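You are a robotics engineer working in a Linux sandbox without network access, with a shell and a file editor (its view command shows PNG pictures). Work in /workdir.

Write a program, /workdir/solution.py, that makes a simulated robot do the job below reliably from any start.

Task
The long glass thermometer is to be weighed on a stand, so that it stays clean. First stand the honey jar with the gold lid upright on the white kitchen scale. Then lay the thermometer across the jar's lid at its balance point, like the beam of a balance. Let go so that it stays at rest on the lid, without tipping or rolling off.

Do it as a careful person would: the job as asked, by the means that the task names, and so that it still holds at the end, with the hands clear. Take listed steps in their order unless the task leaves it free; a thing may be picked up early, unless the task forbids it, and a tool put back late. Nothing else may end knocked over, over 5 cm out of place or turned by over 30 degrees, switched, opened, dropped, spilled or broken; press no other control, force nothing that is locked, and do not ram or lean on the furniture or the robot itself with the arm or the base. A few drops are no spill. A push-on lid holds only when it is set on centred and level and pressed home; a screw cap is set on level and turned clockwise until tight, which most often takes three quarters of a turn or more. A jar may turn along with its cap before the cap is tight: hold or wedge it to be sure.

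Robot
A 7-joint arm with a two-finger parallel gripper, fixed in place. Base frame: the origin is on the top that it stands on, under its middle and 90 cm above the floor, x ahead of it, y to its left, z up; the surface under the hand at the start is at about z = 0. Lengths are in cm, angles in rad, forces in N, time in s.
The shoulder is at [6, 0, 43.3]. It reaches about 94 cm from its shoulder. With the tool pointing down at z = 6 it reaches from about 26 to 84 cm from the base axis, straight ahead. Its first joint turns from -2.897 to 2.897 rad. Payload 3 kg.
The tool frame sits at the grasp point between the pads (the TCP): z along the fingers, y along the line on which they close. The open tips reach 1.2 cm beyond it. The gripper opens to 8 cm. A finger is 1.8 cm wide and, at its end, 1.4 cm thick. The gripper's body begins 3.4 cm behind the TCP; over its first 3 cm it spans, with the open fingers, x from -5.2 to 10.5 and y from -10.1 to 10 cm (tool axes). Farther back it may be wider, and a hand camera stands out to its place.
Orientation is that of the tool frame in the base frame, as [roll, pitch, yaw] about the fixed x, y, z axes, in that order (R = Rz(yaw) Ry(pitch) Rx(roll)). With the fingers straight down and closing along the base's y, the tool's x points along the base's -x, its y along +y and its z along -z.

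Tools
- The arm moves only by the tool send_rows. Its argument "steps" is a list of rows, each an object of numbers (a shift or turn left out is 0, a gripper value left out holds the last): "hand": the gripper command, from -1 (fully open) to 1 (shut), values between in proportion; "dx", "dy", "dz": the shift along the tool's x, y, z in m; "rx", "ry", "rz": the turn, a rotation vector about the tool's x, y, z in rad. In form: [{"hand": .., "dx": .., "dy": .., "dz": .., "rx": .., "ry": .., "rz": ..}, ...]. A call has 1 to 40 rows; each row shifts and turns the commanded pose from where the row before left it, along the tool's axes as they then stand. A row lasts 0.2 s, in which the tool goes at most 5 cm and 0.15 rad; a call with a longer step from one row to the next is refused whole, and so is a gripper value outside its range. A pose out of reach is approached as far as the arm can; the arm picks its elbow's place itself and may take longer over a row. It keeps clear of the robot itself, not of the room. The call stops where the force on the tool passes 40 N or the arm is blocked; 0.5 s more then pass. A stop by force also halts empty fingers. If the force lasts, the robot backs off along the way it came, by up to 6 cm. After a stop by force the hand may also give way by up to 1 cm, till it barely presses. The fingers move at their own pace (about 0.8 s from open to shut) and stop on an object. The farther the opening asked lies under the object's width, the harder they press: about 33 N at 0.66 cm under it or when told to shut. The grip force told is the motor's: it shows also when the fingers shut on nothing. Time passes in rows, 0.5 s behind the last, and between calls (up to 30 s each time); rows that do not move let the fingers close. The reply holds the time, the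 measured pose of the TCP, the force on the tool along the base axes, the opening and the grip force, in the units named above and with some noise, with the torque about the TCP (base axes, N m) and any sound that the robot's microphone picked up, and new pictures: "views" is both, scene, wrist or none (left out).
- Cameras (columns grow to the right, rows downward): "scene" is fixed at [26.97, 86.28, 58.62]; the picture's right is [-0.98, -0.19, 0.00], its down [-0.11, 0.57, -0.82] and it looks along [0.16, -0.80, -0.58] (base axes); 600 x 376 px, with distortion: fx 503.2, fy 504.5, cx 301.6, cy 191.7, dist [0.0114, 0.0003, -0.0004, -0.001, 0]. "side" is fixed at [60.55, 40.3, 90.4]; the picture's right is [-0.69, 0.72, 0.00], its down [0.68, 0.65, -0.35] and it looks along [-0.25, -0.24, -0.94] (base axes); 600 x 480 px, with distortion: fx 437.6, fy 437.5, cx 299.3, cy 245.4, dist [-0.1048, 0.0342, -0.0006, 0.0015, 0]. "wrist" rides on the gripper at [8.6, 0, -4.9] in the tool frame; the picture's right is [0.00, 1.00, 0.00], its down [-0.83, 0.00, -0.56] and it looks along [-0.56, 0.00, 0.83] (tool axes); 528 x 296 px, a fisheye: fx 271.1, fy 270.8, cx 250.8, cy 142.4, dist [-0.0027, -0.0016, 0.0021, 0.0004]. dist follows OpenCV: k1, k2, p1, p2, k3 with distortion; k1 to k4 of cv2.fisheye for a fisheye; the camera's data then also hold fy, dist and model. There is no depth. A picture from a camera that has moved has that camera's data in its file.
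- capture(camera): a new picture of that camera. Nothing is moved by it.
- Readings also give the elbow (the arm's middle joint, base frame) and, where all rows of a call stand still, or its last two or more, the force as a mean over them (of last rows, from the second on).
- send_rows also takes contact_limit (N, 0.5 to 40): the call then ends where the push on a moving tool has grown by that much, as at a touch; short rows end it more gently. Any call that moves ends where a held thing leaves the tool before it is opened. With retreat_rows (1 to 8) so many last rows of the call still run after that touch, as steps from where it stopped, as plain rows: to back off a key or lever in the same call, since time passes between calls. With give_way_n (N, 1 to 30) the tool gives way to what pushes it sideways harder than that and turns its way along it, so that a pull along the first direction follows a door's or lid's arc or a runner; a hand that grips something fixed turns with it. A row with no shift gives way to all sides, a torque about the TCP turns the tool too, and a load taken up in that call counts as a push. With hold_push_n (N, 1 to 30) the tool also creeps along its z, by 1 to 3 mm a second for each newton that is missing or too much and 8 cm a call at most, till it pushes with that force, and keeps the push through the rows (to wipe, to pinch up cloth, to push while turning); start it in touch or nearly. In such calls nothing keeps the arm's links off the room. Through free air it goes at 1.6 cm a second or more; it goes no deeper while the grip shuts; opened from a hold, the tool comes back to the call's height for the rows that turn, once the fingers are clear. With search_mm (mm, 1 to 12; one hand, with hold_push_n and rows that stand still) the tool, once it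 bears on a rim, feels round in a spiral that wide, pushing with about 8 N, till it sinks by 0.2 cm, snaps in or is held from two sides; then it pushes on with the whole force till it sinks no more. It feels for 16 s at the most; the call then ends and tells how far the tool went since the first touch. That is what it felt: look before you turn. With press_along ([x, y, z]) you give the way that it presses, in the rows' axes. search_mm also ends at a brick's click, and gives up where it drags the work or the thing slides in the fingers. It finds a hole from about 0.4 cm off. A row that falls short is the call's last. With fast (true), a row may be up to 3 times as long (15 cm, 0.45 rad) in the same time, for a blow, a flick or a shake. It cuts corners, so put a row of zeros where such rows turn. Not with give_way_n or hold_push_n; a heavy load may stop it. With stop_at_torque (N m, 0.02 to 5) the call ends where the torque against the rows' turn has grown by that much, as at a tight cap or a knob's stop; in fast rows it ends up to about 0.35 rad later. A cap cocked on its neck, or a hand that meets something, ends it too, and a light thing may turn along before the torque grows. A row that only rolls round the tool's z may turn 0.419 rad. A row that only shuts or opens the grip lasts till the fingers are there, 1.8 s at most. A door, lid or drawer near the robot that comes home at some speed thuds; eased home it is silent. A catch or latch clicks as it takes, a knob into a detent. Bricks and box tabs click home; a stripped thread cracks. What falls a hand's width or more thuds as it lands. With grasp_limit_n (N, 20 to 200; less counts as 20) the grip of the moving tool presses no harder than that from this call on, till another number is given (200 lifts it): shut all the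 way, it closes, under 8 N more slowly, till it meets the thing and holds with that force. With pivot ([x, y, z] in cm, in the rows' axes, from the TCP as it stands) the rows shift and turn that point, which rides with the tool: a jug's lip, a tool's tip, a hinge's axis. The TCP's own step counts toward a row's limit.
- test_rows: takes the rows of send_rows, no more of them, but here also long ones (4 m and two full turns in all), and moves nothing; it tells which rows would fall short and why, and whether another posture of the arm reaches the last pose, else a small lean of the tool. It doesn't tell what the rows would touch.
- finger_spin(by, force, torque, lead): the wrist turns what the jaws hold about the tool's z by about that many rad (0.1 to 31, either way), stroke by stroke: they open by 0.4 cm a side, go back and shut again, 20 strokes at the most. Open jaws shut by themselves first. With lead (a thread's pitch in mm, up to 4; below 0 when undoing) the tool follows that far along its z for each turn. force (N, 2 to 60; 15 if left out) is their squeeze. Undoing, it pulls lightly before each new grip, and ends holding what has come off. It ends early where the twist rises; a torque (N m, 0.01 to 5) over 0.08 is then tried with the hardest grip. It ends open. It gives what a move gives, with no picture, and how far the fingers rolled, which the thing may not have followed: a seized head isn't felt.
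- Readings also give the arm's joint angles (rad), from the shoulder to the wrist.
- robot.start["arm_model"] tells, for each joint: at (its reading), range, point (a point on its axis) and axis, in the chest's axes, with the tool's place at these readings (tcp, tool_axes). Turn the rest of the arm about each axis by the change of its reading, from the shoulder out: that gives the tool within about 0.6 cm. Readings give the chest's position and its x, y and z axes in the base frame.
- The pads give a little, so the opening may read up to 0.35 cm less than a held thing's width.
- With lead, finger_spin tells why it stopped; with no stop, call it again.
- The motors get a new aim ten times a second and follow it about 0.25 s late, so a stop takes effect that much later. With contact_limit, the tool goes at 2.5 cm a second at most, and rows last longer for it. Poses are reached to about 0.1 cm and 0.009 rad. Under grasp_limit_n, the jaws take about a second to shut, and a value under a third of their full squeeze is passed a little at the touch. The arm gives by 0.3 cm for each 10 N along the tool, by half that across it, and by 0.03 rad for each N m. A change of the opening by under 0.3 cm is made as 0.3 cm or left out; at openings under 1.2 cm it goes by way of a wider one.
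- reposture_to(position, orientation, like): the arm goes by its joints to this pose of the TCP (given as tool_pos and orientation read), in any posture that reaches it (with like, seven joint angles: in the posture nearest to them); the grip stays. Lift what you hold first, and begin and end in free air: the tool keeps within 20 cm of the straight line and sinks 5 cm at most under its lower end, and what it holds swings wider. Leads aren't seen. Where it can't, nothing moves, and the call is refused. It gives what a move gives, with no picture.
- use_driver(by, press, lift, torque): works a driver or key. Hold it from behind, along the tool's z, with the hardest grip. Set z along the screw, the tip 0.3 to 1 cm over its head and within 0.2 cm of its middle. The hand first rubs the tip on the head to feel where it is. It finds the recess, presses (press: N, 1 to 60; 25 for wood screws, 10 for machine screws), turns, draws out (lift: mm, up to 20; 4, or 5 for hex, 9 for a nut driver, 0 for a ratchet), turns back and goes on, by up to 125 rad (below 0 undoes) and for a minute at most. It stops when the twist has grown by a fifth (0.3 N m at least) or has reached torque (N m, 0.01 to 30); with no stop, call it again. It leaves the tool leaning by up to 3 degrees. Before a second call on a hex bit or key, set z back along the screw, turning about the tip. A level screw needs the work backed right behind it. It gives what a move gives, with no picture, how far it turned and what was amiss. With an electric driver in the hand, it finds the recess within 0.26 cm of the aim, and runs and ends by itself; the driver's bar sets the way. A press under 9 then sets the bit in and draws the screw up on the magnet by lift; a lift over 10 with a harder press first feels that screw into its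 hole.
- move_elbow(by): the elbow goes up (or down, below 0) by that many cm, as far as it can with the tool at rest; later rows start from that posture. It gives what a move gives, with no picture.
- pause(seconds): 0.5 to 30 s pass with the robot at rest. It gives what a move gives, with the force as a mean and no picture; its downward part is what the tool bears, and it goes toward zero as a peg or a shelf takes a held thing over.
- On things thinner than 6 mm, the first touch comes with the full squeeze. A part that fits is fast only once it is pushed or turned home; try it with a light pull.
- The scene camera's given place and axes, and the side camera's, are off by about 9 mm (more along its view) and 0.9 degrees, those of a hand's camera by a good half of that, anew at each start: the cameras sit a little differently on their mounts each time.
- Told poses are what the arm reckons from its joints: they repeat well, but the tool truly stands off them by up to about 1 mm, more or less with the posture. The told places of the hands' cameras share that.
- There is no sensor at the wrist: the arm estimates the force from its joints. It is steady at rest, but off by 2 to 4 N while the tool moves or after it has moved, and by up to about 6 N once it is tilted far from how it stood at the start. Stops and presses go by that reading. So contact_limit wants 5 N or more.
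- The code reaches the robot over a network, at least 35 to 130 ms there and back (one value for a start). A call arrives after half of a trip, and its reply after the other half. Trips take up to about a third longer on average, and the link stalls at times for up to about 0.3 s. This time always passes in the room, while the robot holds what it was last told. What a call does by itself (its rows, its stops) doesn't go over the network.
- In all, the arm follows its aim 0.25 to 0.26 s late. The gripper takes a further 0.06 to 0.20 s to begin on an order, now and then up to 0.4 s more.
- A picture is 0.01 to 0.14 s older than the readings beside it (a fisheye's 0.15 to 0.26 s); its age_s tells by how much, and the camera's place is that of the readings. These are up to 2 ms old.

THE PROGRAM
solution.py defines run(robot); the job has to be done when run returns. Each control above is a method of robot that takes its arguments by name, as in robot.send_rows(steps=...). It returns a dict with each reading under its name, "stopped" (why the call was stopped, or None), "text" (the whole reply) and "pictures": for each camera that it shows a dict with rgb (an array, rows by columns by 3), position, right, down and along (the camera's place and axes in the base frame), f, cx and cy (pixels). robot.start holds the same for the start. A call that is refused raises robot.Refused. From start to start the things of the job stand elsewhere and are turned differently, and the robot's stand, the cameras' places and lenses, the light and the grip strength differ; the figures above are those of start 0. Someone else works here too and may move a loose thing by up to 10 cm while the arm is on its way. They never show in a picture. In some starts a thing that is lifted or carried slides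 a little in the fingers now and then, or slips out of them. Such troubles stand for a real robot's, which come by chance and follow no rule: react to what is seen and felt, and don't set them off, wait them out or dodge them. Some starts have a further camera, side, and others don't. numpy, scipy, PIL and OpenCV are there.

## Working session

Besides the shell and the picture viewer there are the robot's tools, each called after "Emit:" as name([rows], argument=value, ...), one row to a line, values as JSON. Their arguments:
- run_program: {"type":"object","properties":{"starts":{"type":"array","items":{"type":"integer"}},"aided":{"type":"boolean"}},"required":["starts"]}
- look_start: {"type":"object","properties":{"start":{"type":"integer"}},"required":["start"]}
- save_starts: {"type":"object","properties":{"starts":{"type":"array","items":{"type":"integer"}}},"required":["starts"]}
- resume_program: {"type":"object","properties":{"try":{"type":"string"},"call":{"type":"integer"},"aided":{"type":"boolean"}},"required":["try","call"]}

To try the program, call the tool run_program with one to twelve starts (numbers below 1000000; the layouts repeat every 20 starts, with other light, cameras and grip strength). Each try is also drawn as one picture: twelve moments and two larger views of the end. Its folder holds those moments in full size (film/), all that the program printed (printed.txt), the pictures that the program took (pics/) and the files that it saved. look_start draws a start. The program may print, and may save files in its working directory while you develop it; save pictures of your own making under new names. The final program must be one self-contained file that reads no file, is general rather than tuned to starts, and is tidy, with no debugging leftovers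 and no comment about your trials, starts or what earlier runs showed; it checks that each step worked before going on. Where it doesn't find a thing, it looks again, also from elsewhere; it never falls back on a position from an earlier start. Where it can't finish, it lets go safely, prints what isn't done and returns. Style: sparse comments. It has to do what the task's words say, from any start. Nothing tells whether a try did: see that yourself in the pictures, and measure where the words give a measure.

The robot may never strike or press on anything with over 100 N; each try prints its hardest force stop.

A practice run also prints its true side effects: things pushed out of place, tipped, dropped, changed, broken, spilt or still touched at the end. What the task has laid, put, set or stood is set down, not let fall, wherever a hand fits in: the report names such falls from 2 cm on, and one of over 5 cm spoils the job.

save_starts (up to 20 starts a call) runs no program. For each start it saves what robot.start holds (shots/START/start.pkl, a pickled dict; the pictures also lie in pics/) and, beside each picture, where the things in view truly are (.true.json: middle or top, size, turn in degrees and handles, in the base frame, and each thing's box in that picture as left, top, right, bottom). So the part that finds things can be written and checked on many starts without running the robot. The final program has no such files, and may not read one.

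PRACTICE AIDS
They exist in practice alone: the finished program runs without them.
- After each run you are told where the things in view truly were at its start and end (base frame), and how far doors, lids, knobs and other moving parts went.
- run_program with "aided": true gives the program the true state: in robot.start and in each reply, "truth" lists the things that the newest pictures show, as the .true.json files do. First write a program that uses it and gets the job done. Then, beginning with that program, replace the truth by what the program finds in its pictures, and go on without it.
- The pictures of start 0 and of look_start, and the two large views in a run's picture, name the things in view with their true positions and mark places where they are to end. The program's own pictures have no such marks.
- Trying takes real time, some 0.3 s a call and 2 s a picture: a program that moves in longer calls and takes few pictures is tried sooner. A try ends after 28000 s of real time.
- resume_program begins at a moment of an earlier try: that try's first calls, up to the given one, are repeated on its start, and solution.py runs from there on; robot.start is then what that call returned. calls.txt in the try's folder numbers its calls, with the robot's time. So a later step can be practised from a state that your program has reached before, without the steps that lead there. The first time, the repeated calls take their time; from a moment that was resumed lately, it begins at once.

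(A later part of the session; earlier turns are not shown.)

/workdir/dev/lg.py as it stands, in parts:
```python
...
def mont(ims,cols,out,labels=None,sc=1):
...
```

Emit:
run_program(starts=[20,22,23,24,25,27,32,33,37,39])

```text
start 20: the program ran to its end; ended at 157 s after 74 calls; force stops 0; side effects: none; picture: runs/012_start20/film.png
truly, at the start (base frame, cm): honey jar middle [56.0, 43.6, 4.8], turned 49.0 degrees; kitchen scale pan top [33.1, 23.5, 1.8], turned -135.0 degrees; lab thermometer middle [56.9, 23.6, 0.6], turned -145.0 degrees; lid middle [56.0, 43.6, 9.3], turned 49.0 degrees; kitchen scale middle [31.8, 24.7, 0.9], turned -135.0 degrees; kettle switch middle [70.2, 16.8, 3.8], turned to 0.0 degrees (shut 0.0, open 14.0); kitchen scale tare button middle [21.8, 26.9, 1.9], slid to -0.0 (shut 0.0, open 0.2); kettle lid middle [77.8, 8.8, 21.5], turned to -0.0 degrees (shut 0.0, open 82.0); kettle middle [75.1, 8.1, 11.4], turned -165.0 degrees; narrow top drawer middle [32.5, 17.0, -15.2], slid to 0.0 (shut 0.0, open 42.0); kettle base middle [78.1, 9.0, 1.2], turned -165.0 degrees
truly, at the end (base frame, cm): honey jar middle [33.3, 23.4, 6.6], turned 48.0 degrees; kitchen scale pan top [33.1, 23.5, 1.8], turned -135.0 degrees; lab thermometer middle [33.9, 24.0, 12.3], turned -145.0 degrees; lid middle [33.3, 23.4, 11.1], turned 48.0 degrees; kitchen scale middle [31.8, 24.7, 0.9], turned -135.0 degrees; kitchen scale tare button middle [21.8, 26.9, 1.9], slid to -0.0 (shut 0.0, open 0.2); kettle lid middle [77.8, 8.8, 21.5], turned to -0.0 degrees (shut 0.0, open 82.0); kettle switch middle [70.2, 16.8, 3.8], turned to 0.0 degrees (shut 0.0, open 14.0); stock pot lid middle [38.5, -27.2, 27.9], turned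 -127.0 degrees; kettle middle [75.1, 8.1, 11.4], turned -165.0 degrees
truly, parts that move: kettle switch turns from 0 (shut) to 14 (open) degrees: 0 at the start, 0 to 0 on the way, 0 at the end; kitchen scale tare button slides from 0 (shut) to 2 (open) mm: -0 at the start, -0 to -0 on the way, -0 at the end; kettle lid turns from 0 (shut) to 82 (open) degrees: -0 at the start, -0 to -0 on the way, -0 at the end; narrow top drawer slides from 0 (shut) to 420 (open) mm: 0 at the start, 0 to 0 on the way, 0 at the end; narrow middle drawer slides from 0 (shut) to 420 (open) mm: 0 at the start, 0 to 0 on the way, 0 at the end
  82.8 new_doubt(.) -> True
  82.8 grip_rod([55.89, 22.91] True) -> False
 157.0 rod_on_lid() -> <0.54 33.85,23.72 215d z12.35>
Done: the jar stands on the scale and the thermometer rests on its lid.
clock 157.0 views 10

start 22: the program ran to its end; ended at 75 s after 49 calls; force stops 0; side effects: honey jar tipped; honey jar was dropped, not set down; picture: runs/012_start22/film.png
truly, at the start (base frame, cm): honey jar middle [53.7, 37.8, 4.8], turned 118.0 degrees; kitchen scale pan top [33.1, 23.5, 1.8], turned -135.0 degrees; lab thermometer middle [58.5, 23.1, 0.6], turned 69.0 degrees; lid middle [53.7, 37.8, 9.3], turned 118.0 degrees; kitchen scale tare button middle [21.8, 26.9, 1.9], slid to -0.0 (shut 0.0, open 0.2); kitchen scale middle [31.8, 24.7, 0.9], turned -135.0 degrees
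truly, at the end (base frame, cm): honey jar middle [41.9, 13.5, 4.2], turned -6.0 degrees; kitchen scale pan top [33.1, 23.5, 1.8], turned -135.0 degrees; lab thermometer middle [58.5, 23.1, 0.6], turned 69.0 degrees; lid middle [44.1, 9.9, 3.0], turned -6.0 degrees; kitchen scale middle [31.8, 24.7, 0.9], turned -135.0 degrees; kitchen scale tare button middle [21.8, 26.9, 1.9], slid to -0.0 (shut 0.0, open 0.2); kettle switch middle [70.2, 16.8, 3.8], turned to 0.0 degrees (shut 0.0, open 14.0); kettle lid middle [77.8, 8.8, 21.5], turned to -0.0 degrees (shut 0.0, open 82.0); kettle middle [75.1, 8.1, 11.4], turned -165.0 degrees; stock pot lid middle [38.5, -27.2, 27.9], turned -127.0 degrees; narrow top drawer middle [32.5, 17.0, -15.2], slid to 0.0 (shut 0.0, open 42.0); stock pot middle [38.5, -27.2, 16.1], turned -127.0 degrees
truly, parts that move: kitchen scale tare button slides from 0 (shut) to 2 (open) mm: -0 at the start, -0 to -0 on the way, -0 at the end; kettle lid turns from 0 (shut) to 82 (open) degrees: -0 at the start, -0 to -0 on the way, -0 at the end; kettle switch turns from 0 (shut) to 14 (open) degrees: 0 at the start, 0 to 0 on the way, 0 at the end; narrow top drawer slides from 0 (shut) to 420 (open) mm: 0 at the start, 0 to 0 on the way, 0 at the end
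Not done (the jar was not found): the jar is not on the scale and the thermometer is not balanced on the lid.
clock 74.7 views 9

start 23: the program ran to its end; ended at 141 s after 65 calls; force stops 0; side effects: none; picture: runs/012_start23/film.png
truly, at the start (base frame, cm): honey jar middle [61.9, 45.2, 4.8], turned 113.0 degrees; kitchen scale pan top [33.1, 23.5, 1.8], turned -135.0 degrees; lab thermometer middle [57.6, 19.3, 0.6], turned -116.0 degrees; lid middle [61.9, 45.2, 9.3], turned 113.0 degrees; kitchen scale middle [31.8, 24.7, 0.9], turned -135.0 degrees; kitchen scale tare button middle [21.8, 26.9, 1.9], slid to -0.0 (shut 0.0, open 0.2)
truly, at the end (base frame, cm): honey jar middle [32.9, 23.4, 6.6], turned 114.0 degrees; kitchen scale pan top [33.1, 23.5, 1.8], turned -135.0 degrees; lab thermometer middle [33.2, 24.3, 12.3], turned -117.0 degrees; lid middle [32.9, 23.4, 11.1], turned 114.0 degrees; kitchen scale middle [31.8, 24.7, 0.9], turned -135.0 degrees; kitchen scale tare button middle [21.8, 26.9, 1.9], slid to -0.0 (shut 0.0, open 0.2); kettle lid middle [77.8, 8.8, 21.5], turned to -0.0 degrees (shut 0.0, open 82.0); kettle switch middle [70.2, 16.8, 3.8], turned to 0.0 degrees (shut 0.0, open 14.0); kettle middle [75.1, 8.1, 11.4], turned -165.0 degrees; stock pot lid middle [38.5, -27.2, 27.9], turned -127.0 degrees
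truly, parts that move: kitchen scale tare button slides from 0 (shut) to 2 (open) mm: -0 at the start, -0 to -0 on the way, -0 at the end; kettle lid turns from 0 (shut) to 82 (open) degrees: -0 at the start, -0 to -0 on the way, -0 at the end; kettle switch turns from 0 (shut) to 14 (open) degrees: 0 at the start, 0 to 0 on the way, 0 at the end
 140.9 rod_on_lid() -> <0.50 33.12,24.08 243d z12.35>
Done: the jar stands on the scale and the thermometer rests on its lid.
clock 140.9 views 10

start 24: the program ran to its end; ended at 156 s after 72 calls; force stops 0; side effects: none; picture: runs/012_start24/film.png
truly, at the start (base frame, cm): honey jar middle [56.0, 50.9, 4.8], turned -118.0 degrees; kitchen scale pan top [33.1, 23.5, 1.8], turned -135.0 degrees; lab thermometer middle [55.1, 22.6, 0.6], turned -135.0 degrees; lid middle [56.0, 50.9, 9.3], turned -118.0 degrees; kitchen scale tare button middle [21.8, 26.9, 1.9], slid to -0.0 (shut 0.0, open 0.2); kitchen scale middle [31.8, 24.8, 0.9], turned -135.0 degrees; narrow top drawer middle [32.5, 17.0, -15.2], slid to 0.0 (shut 0.0, open 42.0)
truly, at the end (base frame, cm): honey jar middle [33.1, 23.3, 6.6], turned -116.0 degrees; kitchen scale pan top [33.1, 23.5, 1.8], turned -135.0 degrees; lab thermometer middle [33.7, 23.8, 12.3], turned -135.0 degrees; lid middle [33.1, 23.3, 11.1], turned -116.0 degrees; kitchen scale middle [31.8, 24.8, 0.9], turned -135.0 degrees; kitchen scale tare button middle [21.8, 26.9, 1.9], slid to -0.0 (shut 0.0, open 0.2); kettle lid middle [77.8, 8.8, 21.5], turned to -0.0 degrees (shut 0.0, open 82.0); kettle switch middle [70.2, 16.9, 3.8], turned to 0.0 degrees (shut 0.0, open 14.0); stock pot lid middle [38.5, -27.2, 27.9], turned -127.0 degrees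; kettle middle [75.1, 8.2, 11.4], turned -165.0 degrees
truly, parts that move: kitchen scale tare button slides from 0 (shut) to 2 (open) mm: -0 at the start, -0 to -0 on the way, -0 at the end; narrow top drawer slides from 0 (shut) to 420 (open) mm: 0 at the start, 0 to 0 on the way, 0 at the end; kettle switch turns from 0 (shut) to 14 (open) degrees: 0 at the start, 0 to 0 on the way, 0 at the end; kettle lid turns from 0 (shut) to 82 (open) degrees: -0 at the start, -0 to -0 on the way, -0 at the end
  91.4 rod_stayed(. <0.74 55.13,22.60 225d z0.55> [55.31, 22.85]) -> False
  91.4 new_doubt(.) -> True
  91.4 grip_rod([55.34, 22.81] True) -> False
 123.4 rod_stayed(. <0.77 55.15,22.55 225d z0.55> [55.29, 22.84]) -> False
 123.4 new_doubt(.) -> False
 155.7 rod_on_lid() -> <0.54 33.56,23.64 225d z12.35>
Done: the jar stands on the scale and the thermometer rests on its lid.
clock 155.7 views 8

start 25: the program ran to its end; ended at 218 s after 109 calls; force stops 0; side effects: none; picture: runs/012_start25/film.png
truly, at the start (base frame, cm): honey jar middle [57.2, 43.1, 4.8], turned 171.0 degrees; kitchen scale pan top [33.1, 23.5, 1.8], turned -135.0 degrees; lab thermometer middle [56.4, 25.3, 0.6], turned 29.0 degrees; lid middle [57.2, 43.1, 9.3], turned 171.0 degrees; stock pot lid middle [38.5, -27.2, 27.9], turned -127.0 degrees; kettle lid middle [77.8, 8.8, 21.5], turned to -0.0 degrees (shut 0.0, open 82.0); stock pot middle [38.5, -27.2, 16.1], turned -127.0 degrees; kettle middle [75.1, 8.2, 11.4], turned -165.0 degrees; kettle switch middle [70.2, 16.9, 3.8], turned to 0.0 degrees (shut 0.0, open 14.0); kitchen scale middle [31.8, 24.8, 0.9], turned -135.0 degrees; induction plate middle [37.1, -25.8, 3.3], turned -135.0 degrees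; induction plate plug middle [74.3, -27.6, 22.0], turned -135.0 degrees; induction plate heat dial middle [19.0, -19.0, 3.7], turned to 210.0 degrees (shut 210.0, open 0.0); kitchen scale tare button middle [21.8, 26.9, 1.9], slid to -0.0 (shut 0.0, open 0.2)
truly, at the end (base frame, cm): honey jar middle [33.0, 23.5, 6.6], turned 169.0 degrees; kitchen scale pan top [33.1, 23.5, 1.8], turned -135.0 degrees; lab thermometer middle [32.3, 23.3, 12.3], turned 29.0 degrees; lid middle [33.0, 23.5, 11.1], turned 169.0 degrees; kitchen scale middle [31.8, 24.8, 0.9], turned -135.0 degrees; kitchen scale tare button middle [21.8, 26.9, 1.9], slid to -0.0 (shut 0.0, open 0.2); kettle lid middle [77.8, 8.8, 21.5], turned to -0.0 degrees (shut 0.0, open 82.0); kettle switch middle [70.2, 16.9, 3.8], turned to 0.0 degrees (shut 0.0, open 14.0); stock pot lid middle [38.5, -27.2, 27.9], turned -127.0 degrees; kettle middle [75.1, 8.2, 11.4], turned -165.0 degrees
truly, parts that move: kettle lid turns from 0 (shut) to 82 (open) degrees: -0 at the start, -0 to -0 on the way, -0 at the end; kettle switch turns from 0 (shut) to 14 (open) degrees: 0 at the start, 0 to 0 on the way, 0 at the end; induction plate heat dial turns from 210 (shut) to 0 (open) degrees: 210 at the start, 210 to 210 on the way, 210 at the end; kitchen scale tare button slides from 0 (shut) to 2 (open) mm: -0 at the start, -0 to -0 on the way, -0 at the end; narrow top drawer slides from 0 (shut) to 420 (open) mm: 0 at the start, 0 to 0 on the way, 0 at the end
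  46.3 carry_jar() -> False
  75.2 grip_jar(0.65) -> False
 154.2 rod_stayed(. <0.74 56.47,25.54 30d z0.55> [58.38, 26.63]) -> False
 154.2 new_doubt(.) -> True
 154.2 grip_rod([58.38, 26.63] True) -> False
 186.1 rod_stayed(. <0.51 56.36,25.52 29d z0.55> [56.99, 25.83]) -> False
 186.1 new_doubt(.) -> False
 217.9 rod_on_lid() -> <0.60 32.27,23.27 30d z12.35>
Done: the jar stands on the scale and the thermometer rests on its lid.
clock 217.9 views 13

start 27: the program ran to its end; ended at 27 s after 19 calls; force stops 0; side effects: none; picture: runs/012_start27/film.png
truly, at the start (base frame, cm): honey jar middle [65.3, 47.7, 4.8], turned 113.0 degrees; kitchen scale pan top [36.6, 27.0, 1.8], turned -135.0 degrees; lab thermometer middle [56.6, 22.4, 0.6], turned 37.0 degrees; lid middle [65.3, 47.7, 9.3], turned 113.0 degrees; kitchen scale tare button middle [25.4, 30.5, 1.9], slid to -0.0 (shut 0.0, open 0.2); kitchen scale middle [35.3, 28.3, 0.9], turned -135.0 degrees
truly, at the end (base frame, cm): honey jar middle [65.3, 47.7, 4.8], turned 113.0 degrees; kitchen scale pan top [36.6, 27.0, 1.8], turned -135.0 degrees; lab thermometer middle [56.6, 22.4, 0.6], turned 37.0 degrees; lid middle [65.3, 47.7, 9.3], turned 113.0 degrees; kitchen scale middle [35.3, 28.3, 0.9], turned -135.0 degrees; kitchen scale tare button middle [25.4, 30.5, 1.9], slid to -0.0 (shut 0.0, open 0.2); kettle switch middle [73.8, 20.4, 3.8], turned to 0.0 degrees (shut 0.0, open 14.0); kettle lid middle [81.3, 12.4, 21.5], turned to -0.0 degrees (shut 0.0, open 82.0)
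truly, parts that move: kitchen scale tare button slides from 0 (shut) to 2 (open) mm: -0 at the start, -0 to -0 on the way, -0 at the end; kettle switch turns from 0 (shut) to 14 (open) degrees: 0 at the start, 0 to 0 on the way, 0 at the end; kettle lid turns from 0 (shut) to 82 (open) degrees: -0 at the start, -0 to -0 on the way, -0 at the end
Not done (the jar was not found): the jar is not on the scale and the thermometer is not balanced on the lid.
clock 27.0 views 8

start 32: the program ran to its end; ended at 180 s after 80 calls; force stops 0; side effects: none; picture: runs/012_start32/film.png
truly, at the start (base frame, cm): honey jar middle [52.5, 47.2, 4.8], turned 137.0 degrees; kitchen scale pan top [36.6, 27.0, 1.8], turned -135.0 degrees; lab thermometer middle [63.1, 19.9, 0.6], turned -133.0 degrees; lid middle [52.5, 47.2, 9.3], turned 137.0 degrees; kitchen scale tare button middle [25.4, 30.5, 1.9], slid to -0.0 (shut 0.0, open 0.2); kitchen scale middle [35.4, 28.3, 0.9], turned -135.0 degrees
truly, at the end (base frame, cm): honey jar middle [36.2, 27.7, 6.6], turned 137.0 degrees; kitchen scale pan top [36.6, 27.0, 1.8], turned -135.0 degrees; lab thermometer middle [36.6, 28.3, 12.3], turned -133.0 degrees; lid middle [36.2, 27.7, 11.1], turned 137.0 degrees; kitchen scale tare button middle [25.4, 30.5, 1.9], slid to -0.0 (shut 0.0, open 0.2); kitchen scale middle [35.4, 28.3, 0.9], turned -135.0 degrees
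truly, parts that move: kitchen scale tare button slides from 0 (shut) to 2 (open) mm: -0 at the start, -0 to -0 on the way, -0 at the end; kettle switch turns from 0 (shut) to 14 (open) degrees: 0 at the start, 0 to 0 on the way, 0 at the end; kettle lid turns from 0 (shut) to 82 (open) degrees: -0 at the start, -0 to -0 on the way, -0 at the end; narrow top drawer slides from 0 (shut) to 420 (open) mm: 0 at the start, 0 to 0 on the way, 0 at the end
 113.6 pull_rod_clear([57.89, 14.26] arr arr) -> None
 180.0 rod_on_lid() -> <0.60 36.58,28.26 227d z12.35>
Done: the jar stands on the scale and the thermometer rests on its lid.
clock 180.0 views 11

start 33: the program ran to its end; ended at 131 s after 63 calls; force stops 0; side effects: none; picture: runs/012_start33/film.png
truly, at the start (base frame, cm): honey jar middle [55.6, 47.1, 4.8], turned 103.0 degrees; kitchen scale pan top [33.1, 23.5, 1.8], turned -135.0 degrees; lab thermometer middle [55.7, 17.8, 0.6], turned -116.0 degrees; lid middle [55.6, 47.1, 9.3], turned 103.0 degrees; kitchen scale middle [31.8, 24.8, 0.9], turned -135.0 degrees; kitchen scale tare button middle [21.8, 26.9, 1.9], slid to -0.0 (shut 0.0, open 0.2)
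truly, at the end (base frame, cm): honey jar middle [33.1, 23.5, 6.6], turned 103.0 degrees; kitchen scale pan top [33.1, 23.5, 1.8], turned -135.0 degrees; lab thermometer middle [33.5, 24.2, 12.3], turned -116.0 degrees; lid middle [33.1, 23.5, 11.1], turned 103.0 degrees; kitchen scale middle [31.8, 24.8, 0.9], turned -135.0 degrees; kitchen scale tare button middle [21.8, 26.9, 1.9], slid to -0.0 (shut 0.0, open 0.2); kettle lid middle [77.8, 8.8, 21.5], turned to -0.0 degrees (shut 0.0, open 82.0); kettle switch middle [70.2, 16.9, 3.8], turned to 0.0 degrees (shut 0.0, open 14.0); stock pot lid middle [38.5, -27.2, 27.9], turned -127.0 degrees; kettle middle [75.1, 8.2, 11.4], turned -165.0 degrees
truly, parts that move: kitchen scale tare button slides from 0 (shut) to 2 (open) mm: -0 at the start, -0 to -0 on the way, -0 at the end; kettle switch turns from 0 (shut) to 14 (open) degrees: 0 at the start, 0 to 0 on the way, 0 at the end; kettle lid turns from 0 (shut) to 82 (open) degrees: -0 at the start, -0 to -0 on the way, -0 at the end
 130.6 rod_on_lid() -> <0.53 33.51,24.21 244d z12.35>
Done: the jar stands on the scale and the thermometer rests on its lid.
clock 130.6 views 9

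start 37: the program ran to its end; ended at 161 s after 76 calls; force stops 0; side effects: none; picture: runs/012_start37/film.png
truly, at the start (base frame, cm): honey jar middle [50.9, 42.7, 4.8], turned -110.0 degrees; kitchen scale pan top [33.1, 23.5, 1.8], turned -135.0 degrees; lab thermometer middle [56.7, 20.7, 0.6], turned -104.0 degrees; lid middle [50.9, 42.7, 9.3], turned -110.0 degrees; kitchen scale middle [31.8, 24.8, 0.9], turned -135.0 degrees; kitchen scale tare button middle [21.8, 26.9, 1.9], slid to -0.0 (shut 0.0, open 0.2); kettle lid middle [77.8, 8.8, 21.5], turned to -0.0 degrees (shut 0.0, open 82.0); kettle switch middle [70.2, 16.9, 3.8], turned to 0.0 degrees (shut 0.0, open 14.0); kettle middle [75.1, 8.2, 11.4], turned -165.0 degrees; stock pot lid middle [38.5, -27.2, 27.9], turned -127.0 degrees
truly, at the end (base frame, cm): honey jar middle [32.8, 23.5, 6.6], turned -112.0 degrees; kitchen scale pan top [33.1, 23.5, 1.8], turned -135.0 degrees; lab thermometer middle [32.8, 24.2, 12.3], turned -104.0 degrees; lid middle [32.8, 23.5, 11.1], turned -112.0 degrees; kitchen scale middle [31.8, 24.8, 0.9], turned -135.0 degrees; kitchen scale tare button middle [21.8, 26.9, 1.9], slid to -0.0 (shut 0.0, open 0.2); kettle lid middle [77.8, 8.8, 21.5], turned to -0.0 degrees (shut 0.0, open 82.0); kettle switch middle [70.2, 16.9, 3.8], turned to 0.0 degrees (shut 0.0, open 14.0); stock pot lid middle [38.5, -27.2, 27.9], turned -127.0 degrees; kettle middle [75.1, 8.2, 11.4], turned -165.0 degrees
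truly, parts that move: kitchen scale tare button slides from 0 (shut) to 2 (open) mm: -0 at the start, -0 to -0 on the way, -0 at the end; kettle lid turns from 0 (shut) to 82 (open) degrees: -0 at the start, -0 to -0 on the way, -0 at the end; kettle switch turns from 0 (shut) to 14 (open) degrees: 0 at the start, 0 to 0 on the way, 0 at the end; narrow top drawer slides from 0 (shut) to 420 (open) mm: 0 at the start, 0 to 0 on the way, 0 at the end
  97.3 rod_stayed(. <0.74 56.61,20.66 256d z0.55> [56.39, 19.99]) -> False
  97.3 new_doubt(.) -> True
  97.3 grip_rod([56.44, 19.98] True) -> False
 128.9 rod_stayed(. <0.73 56.66,20.66 256d z0.55> [56.44, 19.99]) -> False
 128.9 new_doubt(.) -> False
 160.7 rod_on_lid() -> <0.52 32.76,24.17 255d z12.35>
Done: the jar stands on the scale and the thermometer rests on its lid.
clock 160.7 views 10

start 39: the program ran to its end; ended at 270 s after 142 calls; force stops 0; side effects: none; picture: runs/012_start39/film.png
truly, at the start (base frame, cm): honey jar middle [61.1, 44.1, 4.8], turned 45.0 degrees; kitchen scale pan top [33.1, 23.5, 1.8], turned -135.0 degrees; lab thermometer middle [61.4, 19.1, 0.6], turned -128.0 degrees; lid middle [61.1, 44.1, 9.3], turned 45.0 degrees; kitchen scale middle [31.8, 24.8, 0.9], turned -135.0 degrees; kettle switch middle [70.2, 16.9, 3.8], turned to 0.0 degrees (shut 0.0, open 14.0); kettle lid middle [77.8, 8.8, 21.5], turned to -0.0 degrees (shut 0.0, open 82.0); kettle middle [75.1, 8.2, 11.4], turned -165.0 degrees; kitchen scale tare button middle [21.8, 26.9, 1.9], slid to -0.0 (shut 0.0, open 0.2); kettle base middle [78.1, 9.0, 1.2], turned -165.0 degrees; measuring jug middle [85.9, 36.5, 7.3], turned -135.0 degrees
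truly, at the end (base frame, cm): honey jar middle [60.9, 44.5, 4.8], turned 44.0 degrees; kitchen scale pan top [33.1, 23.5, 1.8], turned -135.0 degrees; lab thermometer middle [61.4, 19.1, 0.6], turned -128.0 degrees; lid middle [60.9, 44.5, 9.3], turned 44.0 degrees; kitchen scale middle [31.8, 24.8, 0.9], turned -135.0 degrees; kitchen scale tare button middle [21.8, 26.9, 1.9], slid to -0.0 (shut 0.0, open 0.2); kettle switch middle [70.2, 16.9, 3.8], turned to 0.0 degrees (shut 0.0, open 14.0); kettle lid middle [77.8, 8.8, 21.5], turned to -0.0 degrees (shut 0.0, open 82.0); kettle middle [75.1, 8.2, 11.4], turned -165.0 degrees; narrow top drawer middle [32.5, 17.0, -15.2], slid to 0.0 (shut 0.0, open 42.0)
truly, parts that move: kettle switch turns from 0 (shut) to 14 (open) degrees: 0 at the start, 0 to 0 on the way, 0 at the end; kettle lid turns from 0 (shut) to 82 (open) degrees: -0 at the start, -0 to -0 on the way, -0 at the end; kitchen scale tare button slides from 0 (shut) to 2 (open) mm: -0 at the start, -0 to -0 on the way, -0 at the end; narrow top drawer slides from 0 (shut) to 420 (open) mm: 0 at the start, 0 to 0 on the way, 0 at the end
  41.1 holds_jar() -> False
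  41.1 carry_jar() -> False
  76.4 holds_jar() -> False
  76.4 carry_jar() -> False
 107.8 grip_jar(0.63) -> False
 135.2 grip_jar(1.33) -> False
 162.0 grip_jar(-0.07) -> False
 189.9 grip_jar(0.63) -> False
 222.3 holds_jar() -> False
 222.3 carry_jar() -> False
 256.0 holds_jar() -> False
 256.0 carry_jar() -> False
Not done (the jar could not be set on the pan): the jar is not on the scale and the thermometer is not balanced on the lid.
clock 269.9 views 19
```

```bash
cd /workdir && sed -n 12,60p runs/012_start22/trace.txt | cut -c1-200; echo; cat runs/012_start27/trace.txt | cut -c1-200
```

```text
  18.2 find_scale([31.17, 24.6] 14) -> <0.58 31.70,24.78 135d z1.80>
  18.2 find_scale([31.17, 24.6] 14) -> <0.81 31.81,24.60 135d z1.80>
  18.2 display_side(<0.81 31.81,24.60 135d z1.80>) -> 0.00
  18.2 display_side(<0.81 31.81,24.60 135d z1.80>) -> 0.09
  18.2 display_side(<0.81 31.81,24.60 135d z1.80>) -> 0.06
  23.5 swing([45.18, 32.84, 27.0] 0.63) -> True p[45.16, 32.9, 26.97] F[-0.1, -0.9, -0.3] gap 8.0 q[0.7, 0.1, 0.0, 2.4, -0.0, 0.6, 0.1] 
  24.5 find_lid([53.68, 39.01] 14) -> <1.00 53.66,37.68 0d z10.40>
  24.5 locate(. . <0.93 53.68,39.01 0d z12.36>) -> <1.00 53.66,37.68 0d z10.40>
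  24.5 find_lid([53.66, 37.68] 13 11.80) -> <1.00 53.66,37.68 0d z10.40>
  24.5 find_scale([31.81, 24.6] 13) -> None
  24.5 jar_on_pan(.) -> False
  25.9 set_gap(8) -> None p[45.16, 32.89, 26.98] F[-0.1, -0.8, -0.3] gap 8.0 q[0.7, 0.1, 0.0, 2.4, -0.0, 0.6, 0.1] 
  27.2 swing([53.66, 37.68, 23.0] 0.61) -> True p[53.67, 37.72, 23.07] F[-0.7, -0.4, -0.5] gap 8.0 q[0.7, 0.5, -0.0, 2.0, 0.0, 0.7, 0.0] 
  31.4 move([53.66, 37.68, 13.9] 2) -> True p[53.71, 37.66, 13.91] F[0.6, 2.0, 1.2] gap 8.0 q[0.7, 0.6, -0.0, 2.0, 0.0, 0.5, 0.0] 
  32.4 find_lid([53.66, 37.68] 12 10.40) -> <1.00 53.73,37.82 0d z10.15>
  34.9 move([53.73, 37.82, 9.15] 1) -> True p[53.72, 37.84, 9.12] F[-0.3, 0.6, -0.2] gap 8.0 q[0.7, 0.8, -0.0, 1.9, 0.0, 0.5, 0.0] 
  35.8 find_lid([53.73, 37.82] 12 10.15) -> <0.69 53.75,37.88 0d z10.07>
  37.9 set_gap(0) -> None p[53.72, 37.84, 9.12] F[-0.6, 0.5, -0.1] gap 5.87 q[0.7, 0.8, -0.0, 1.9, 0.0, 0.5, 0.0] 
  37.9 grip_jar(0.61) -> True
  38.9 move([53.73, 37.82, 10.35]) -> True p[53.7, 37.8, 10.27] F[0.8, -0.3, -5.1] gap 5.87 q[0.7, 0.7, -0.0, 1.9, 0.0, 0.5, 0.0] 
  39.8 find_lid([53.73, 37.82, 10.35] 2 11.35) -> <0.69 53.75,37.86 0d z11.27>
  39.8 holds_jar() -> True
  41.4 move([53.73, 37.82, 13.2]) -> True p[53.7, 37.82, 13.14] F[-0.3, 0.7, -5.3] gap 5.87 q[0.7, 0.7, -0.0, 2.0, 0.0, 0.5, 0.0] 
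  42.3 find_lid([53.73, 37.82, 13.2] 2 14.20) -> <0.69 53.73,37.86 0d z14.05>
  42.3 holds_jar() -> True
  46.3 move([33.08, 23.33, 13.2]) -> True p[33.1, 23.4, 13.18] F[-0.1, 0.5, -5.2] gap 5.87 q[0.7, 0.3, 0.0, 2.8, 0.0, 0.1, 0.1] 
  47.3 find_scale([31.81, 24.6] 13) -> <0.51 31.74,24.67 134d z1.80>
  50.0 move([33.08, 23.33, 9.0] 0.30) -> False p[33.14, 23.36, 10.95] F[-0.1, -0.6, -3.3] gap 5.85 q[0.7, 0.4, 0.0, 2.8, 0.0, -0.0, 0.1] stopped in row 10: the force on the tool changed by as much as 
  51.0 move([33.08, 23.33, 9.0] 0.30) -> False p[33.14, 23.34, 10.97] F[0.1, 0.2, -5.6] gap 5.85 q[0.7, 0.4, 0.0, 2.8, 0.0, 0.0, 0.1] stopped in row 2: the force on the tool changed by as much as was 
  51.0 touch_down(9.00) -> True p[33.14, 23.34, 10.97] F[0.1, 0.2, -5.6] gap 5.85 q[0.7, 0.4, 0.0, 2.8, 0.0, 0.0, 0.1] stopped in row 2: the force on the tool changed by as much as was aske
  51.9 find_scale([31.74, 24.67] 13) -> <0.50 31.91,24.85 135d z1.80>
  51.9 carry_jar() -> True
  53.8 set_gap(8) -> None p[33.17, 23.37, 10.92] F[0.6, 0.8, -1.0] gap 7.95 q[0.7, 0.4, 0.0, 2.8, 0.0, -0.0, 0.1] 
  55.2 move([33.14, 23.34, 14.97] 1) -> True p[33.14, 23.33, 14.8] F[0.0, 0.5, -6.0] gap 7.95 q[0.7, 0.2, 0.0, 2.8, 0.0, 0.1, 0.1] 
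  56.4 move([33.14, 23.34, 22.0] 3.00) -> True p[33.12, 23.38, 22.0] F[0.8, -0.4, -0.6] gap 7.95 q[0.7, -0.1, 0.0, 2.9, 0.0, 0.4, 0.1] 
  59.6 swing([39.52, 15.2, 27.0] 2.22) -> True p[39.47, 15.22, 27.04] F[-1.0, -0.3, -1.1] gap 7.95 q[0.5, -0.2, -0.0, 2.8, -0.0, 0.6, -1.8] 
  60.6 find_lid([33.19, 23.58] 14) -> None
  60.6 find_lid([33.96, 11.77, 0.0] 45) -> None
  60.6 find_lid([41.69, 15.6, 0.0] 45) -> None
  60.6 spot(.) -> None
  62.0 swing([39.52, 15.2, 27.0] 2.22) -> True p[39.47, 15.22, 27.03] F[-1.0, -0.3, -1.2] gap 7.95 q[0.5, -0.2, -0.0, 2.8, -0.0, 0.6, -1.8] 
  63.0 find_lid([33.19, 23.58] 35) -> None
  63.0 find_lid([33.96, 11.77, 0.0] 45) -> None
  63.0 find_lid([41.69, 15.6, 0.0] 45) -> None
  63.0 spot(.) -> None
  66.6 swing([39.21, 32.18, 27.0] -2.18) -> True p[39.19, 32.21, 27.0] F[-0.1, -1.0, -0.6] gap 7.95 q[0.6, 0.0, 0.2, 2.5, -0.0, 0.6, -3.3] 
  67.5 find_lid([33.19, 23.58] 35) -> None
  67.5 find_lid([33.96, 11.77, 0.0] 45) -> None
  67.5 find_lid([41.69, 15.6, 0.0] 45) -> None

   0.0 find_scale([31.56, 27.03, 0.0] 45) -> <0.85 36.86,29.01 136d z1.80>
   0.0 spot(.) -> <0.85 36.86,29.01 136d z1.80>
   0.0 find_lid([31.56, 27.03, 0.0] 45) -> <0.96 66.03,48.45 0d z10.66>
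   0.0 spot(.) -> <0.96 66.03,48.45 0d z10.66>
   0.0 find_rod([31.56, 27.03, 0.0] 45) -> <0.62 57.80,23.46 37d z0.55>
   0.0 spot(.) -> <0.62 57.80,23.46 37d z0.55>
   7.8 set_gap(8) -> None p[11.74, 42.52, 32.64] F[0.0, 0.3, -0.3] gap 8.0 q[1.3, -0.2, 0.1, 2.6, 0.0, 0.7, 1.4] 
  10.4 swing([42.34, 26.59, 32.0] 0.56) -> True p[42.35, 26.56, 32.03] F[-3.2, -0.5, -3.2] gap 8.0 q[0.7, -0.1, -0.0, 2.5, -0.0, 0.7, 0.1] 
  14.1 swing([42.34, 26.59, 32.0] 1.96) -> True p[42.3, 26.63, 31.99] F[-1.6, -1.4, -2.9] gap 8.0 q[0.6, -0.1, -0.0, 2.5, 0.0, 0.7, -1.3] 
  17.9 swing([42.34, 26.59, 32.0] 3.36) -> True p[42.29, 26.59, 31.98] F[-1.4, 0.1, -1.5] gap 8.0 q[0.7, -0.1, -0.1, 2.5, -0.0, 0.7, -2.7] 
  18.9 find_scale([36.86, 29.01] 14) -> None
  18.9 find_scale([36.86, 29.01] 14) -> <0.68 35.37,28.31 136d z1.80>
  18.9 find_scale([36.86, 29.01] 14) -> <0.79 35.48,28.27 135d z1.80>
  18.9 display_side(<0.79 35.48,28.27 135d z1.80>) -> 0.00
  18.9 display_side(<0.79 35.48,28.27 135d z1.80>) -> 0.10
  18.9 display_side(<0.79 35.48,28.27 135d z1.80>) -> 0.07
  20.6 find_lid([66.03, 48.45] 14) -> None
  20.6 find_lid([31.56, 27.03, 0.0] 45) -> <0.93 66.01,48.30 0d z10.34>
  20.6 spot(.) -> <0.93 66.01,48.30 0d z10.34>
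  22.1 find_lid([66.01, 48.3] 35) -> None
  22.1 find_lid([31.56, 27.03, 0.0] 45) -> <0.92 66.01,48.27 0d z10.30>
  22.1 spot(.) -> <0.92 66.01,48.27 0d z10.30>
  23.7 find_lid([66.01, 48.27] 35) -> None
  23.7 find_lid([31.56, 27.03, 0.0] 45) -> <0.93 66.01,48.33 0d z10.40>
  23.7 spot(.) -> <0.93 66.01,48.33 0d z10.40>
  25.4 find_lid([66.01, 48.33] 35) -> None
  25.4 find_lid([31.56, 27.03, 0.0] 45) -> <0.89 66.01,48.26 0d z10.27>
  25.4 spot(.) -> <0.89 66.01,48.26 0d z10.27>
  27.0 find_lid([66.01, 48.26] 35) -> None
```

View /workdir/runs/012_start22/film.png

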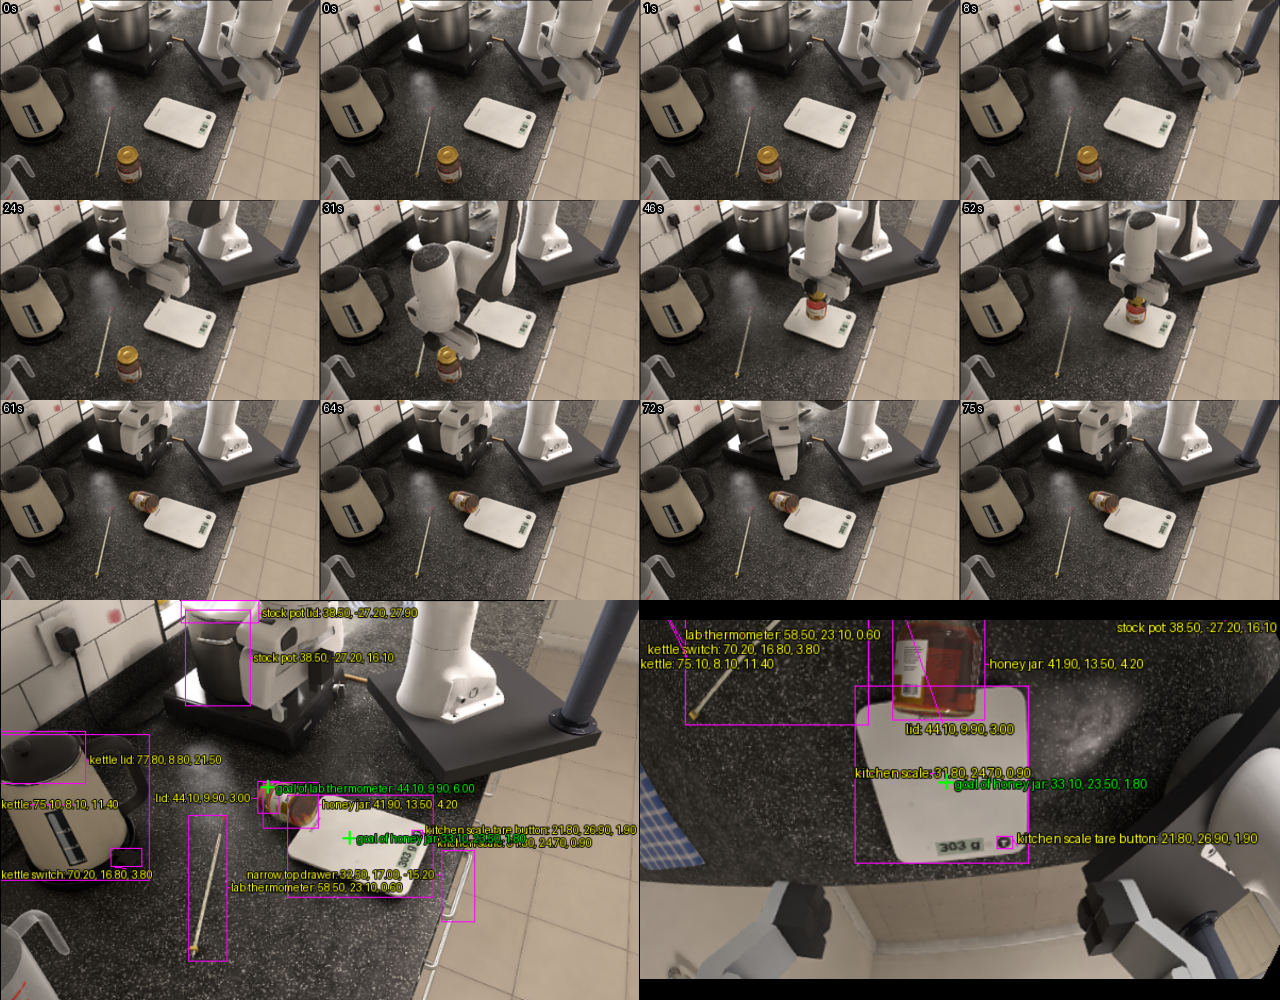

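```bash
cd /workdir && cat runs/012_start22/calls.txt | sed -n 14,36p | cut -c1-220; ls runs/012_start22/pics | grep png | tr '\n' ' '; ls runs/012_start22/film; cat dev/lg.py | head -30
```

```text
14 27.2 s reposture_to
15 31.4 s send_rows
16 32.4 s send_rows
17 34.9 s send_rows
18 35.8 s send_rows
19 37.9 s send_rows
20 38.9 s send_rows
21 39.8 s send_rows
22 41.4 s send_rows
23 42.3 s send_rows
24 46.3 s send_rows
25 47.3 s send_rows
26 50.0 s send_rows
27 51.0 s send_rows
28 51.9 s send_rows
29 53.8 s send_rows
30 55.2 s send_rows
31 56.4 s send_rows
32 59.6 s reposture_to
33 60.6 s send_rows
34 61.1 s capture
35 61.2 s capture
36 62.0 s reposture_to
000_scene.png 000_side.png 000_wrist.png 001_scene.png 002_scene.png 003_scene.png 007_wrist.png 010_wrist.png 012_wrist.png 015_wrist.png 020_wrist.png 022_wrist.png 026_wrist.png 028_wrist.png 031_wrist.png 034_wrist.png 041_wrist.png 042_scene.png 043_side.png 045_wrist.png 046_scene.png 047_side.png 049_wrist.png 050_scene.png 051_side.png 053_wrist.png 054_scene.png 055_side.png 057_wrist.png 00_0s.png
01_0s.png
02_1s.png
03_8s.png
04_24s.png
05_31s.png
06_46s.png
07_52s.png
08_61s.png
09_64s.png
10_72s.png
11_75s.png
import pickle,glob,numpy as np,cv2
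def load(run): return pickle.load(open(f'/workdir/runs/{run}/log.pkl','rb'))
def mont(ims,cols,out,labels=None,sc=1):
    o=[]
    for i,im in enumerate(ims):
        if im.ndim==2: im=np.dstack([im]*3)
        im=np.clip(im,0,255).astype(np.uint8).copy()
        if sc!=1: im=cv2.resize(im,None,fx=sc,fy=sc,interpolation=cv2.INTER_CUBIC if sc>1 else cv2.INTER_AREA)
        if labels: cv2.putText(im,str(labels[i]),(4,16),0,0.5,(255,255,0),1)
        o.append(im)
    h=max(i.shape[0] for i in o); w=max(i.shape[1] for i in o)
    o=[cv2.copyMakeBorder(i,0,h-i.shape[0]+2,0,w-i.shape[1]+2,0) for i in o]
    while len(o)%cols: o.append(np.zeros_like(o[0]))
    cv2.imwrite(out,np.vstack([np.hstack(o[k:k+cols]) for k in range(0,len(o),cols)])[:,:,::-1])
```

```bash
cd /workdir/dev && python3 - <<'EOF'
from lg import *
R='/workdir/runs/012_start22/'
fs=['pics/022_wrist.png','pics/026_wrist.png','pics/031_wrist.png','pics/034_wrist.png','film/07_52s.png','pics/041_wrist.png']
mont([cv2.imread(R+f)[:,:,::-1] for f in fs],2,'a.png',fs)
EOF
```

```text
(no output)
```

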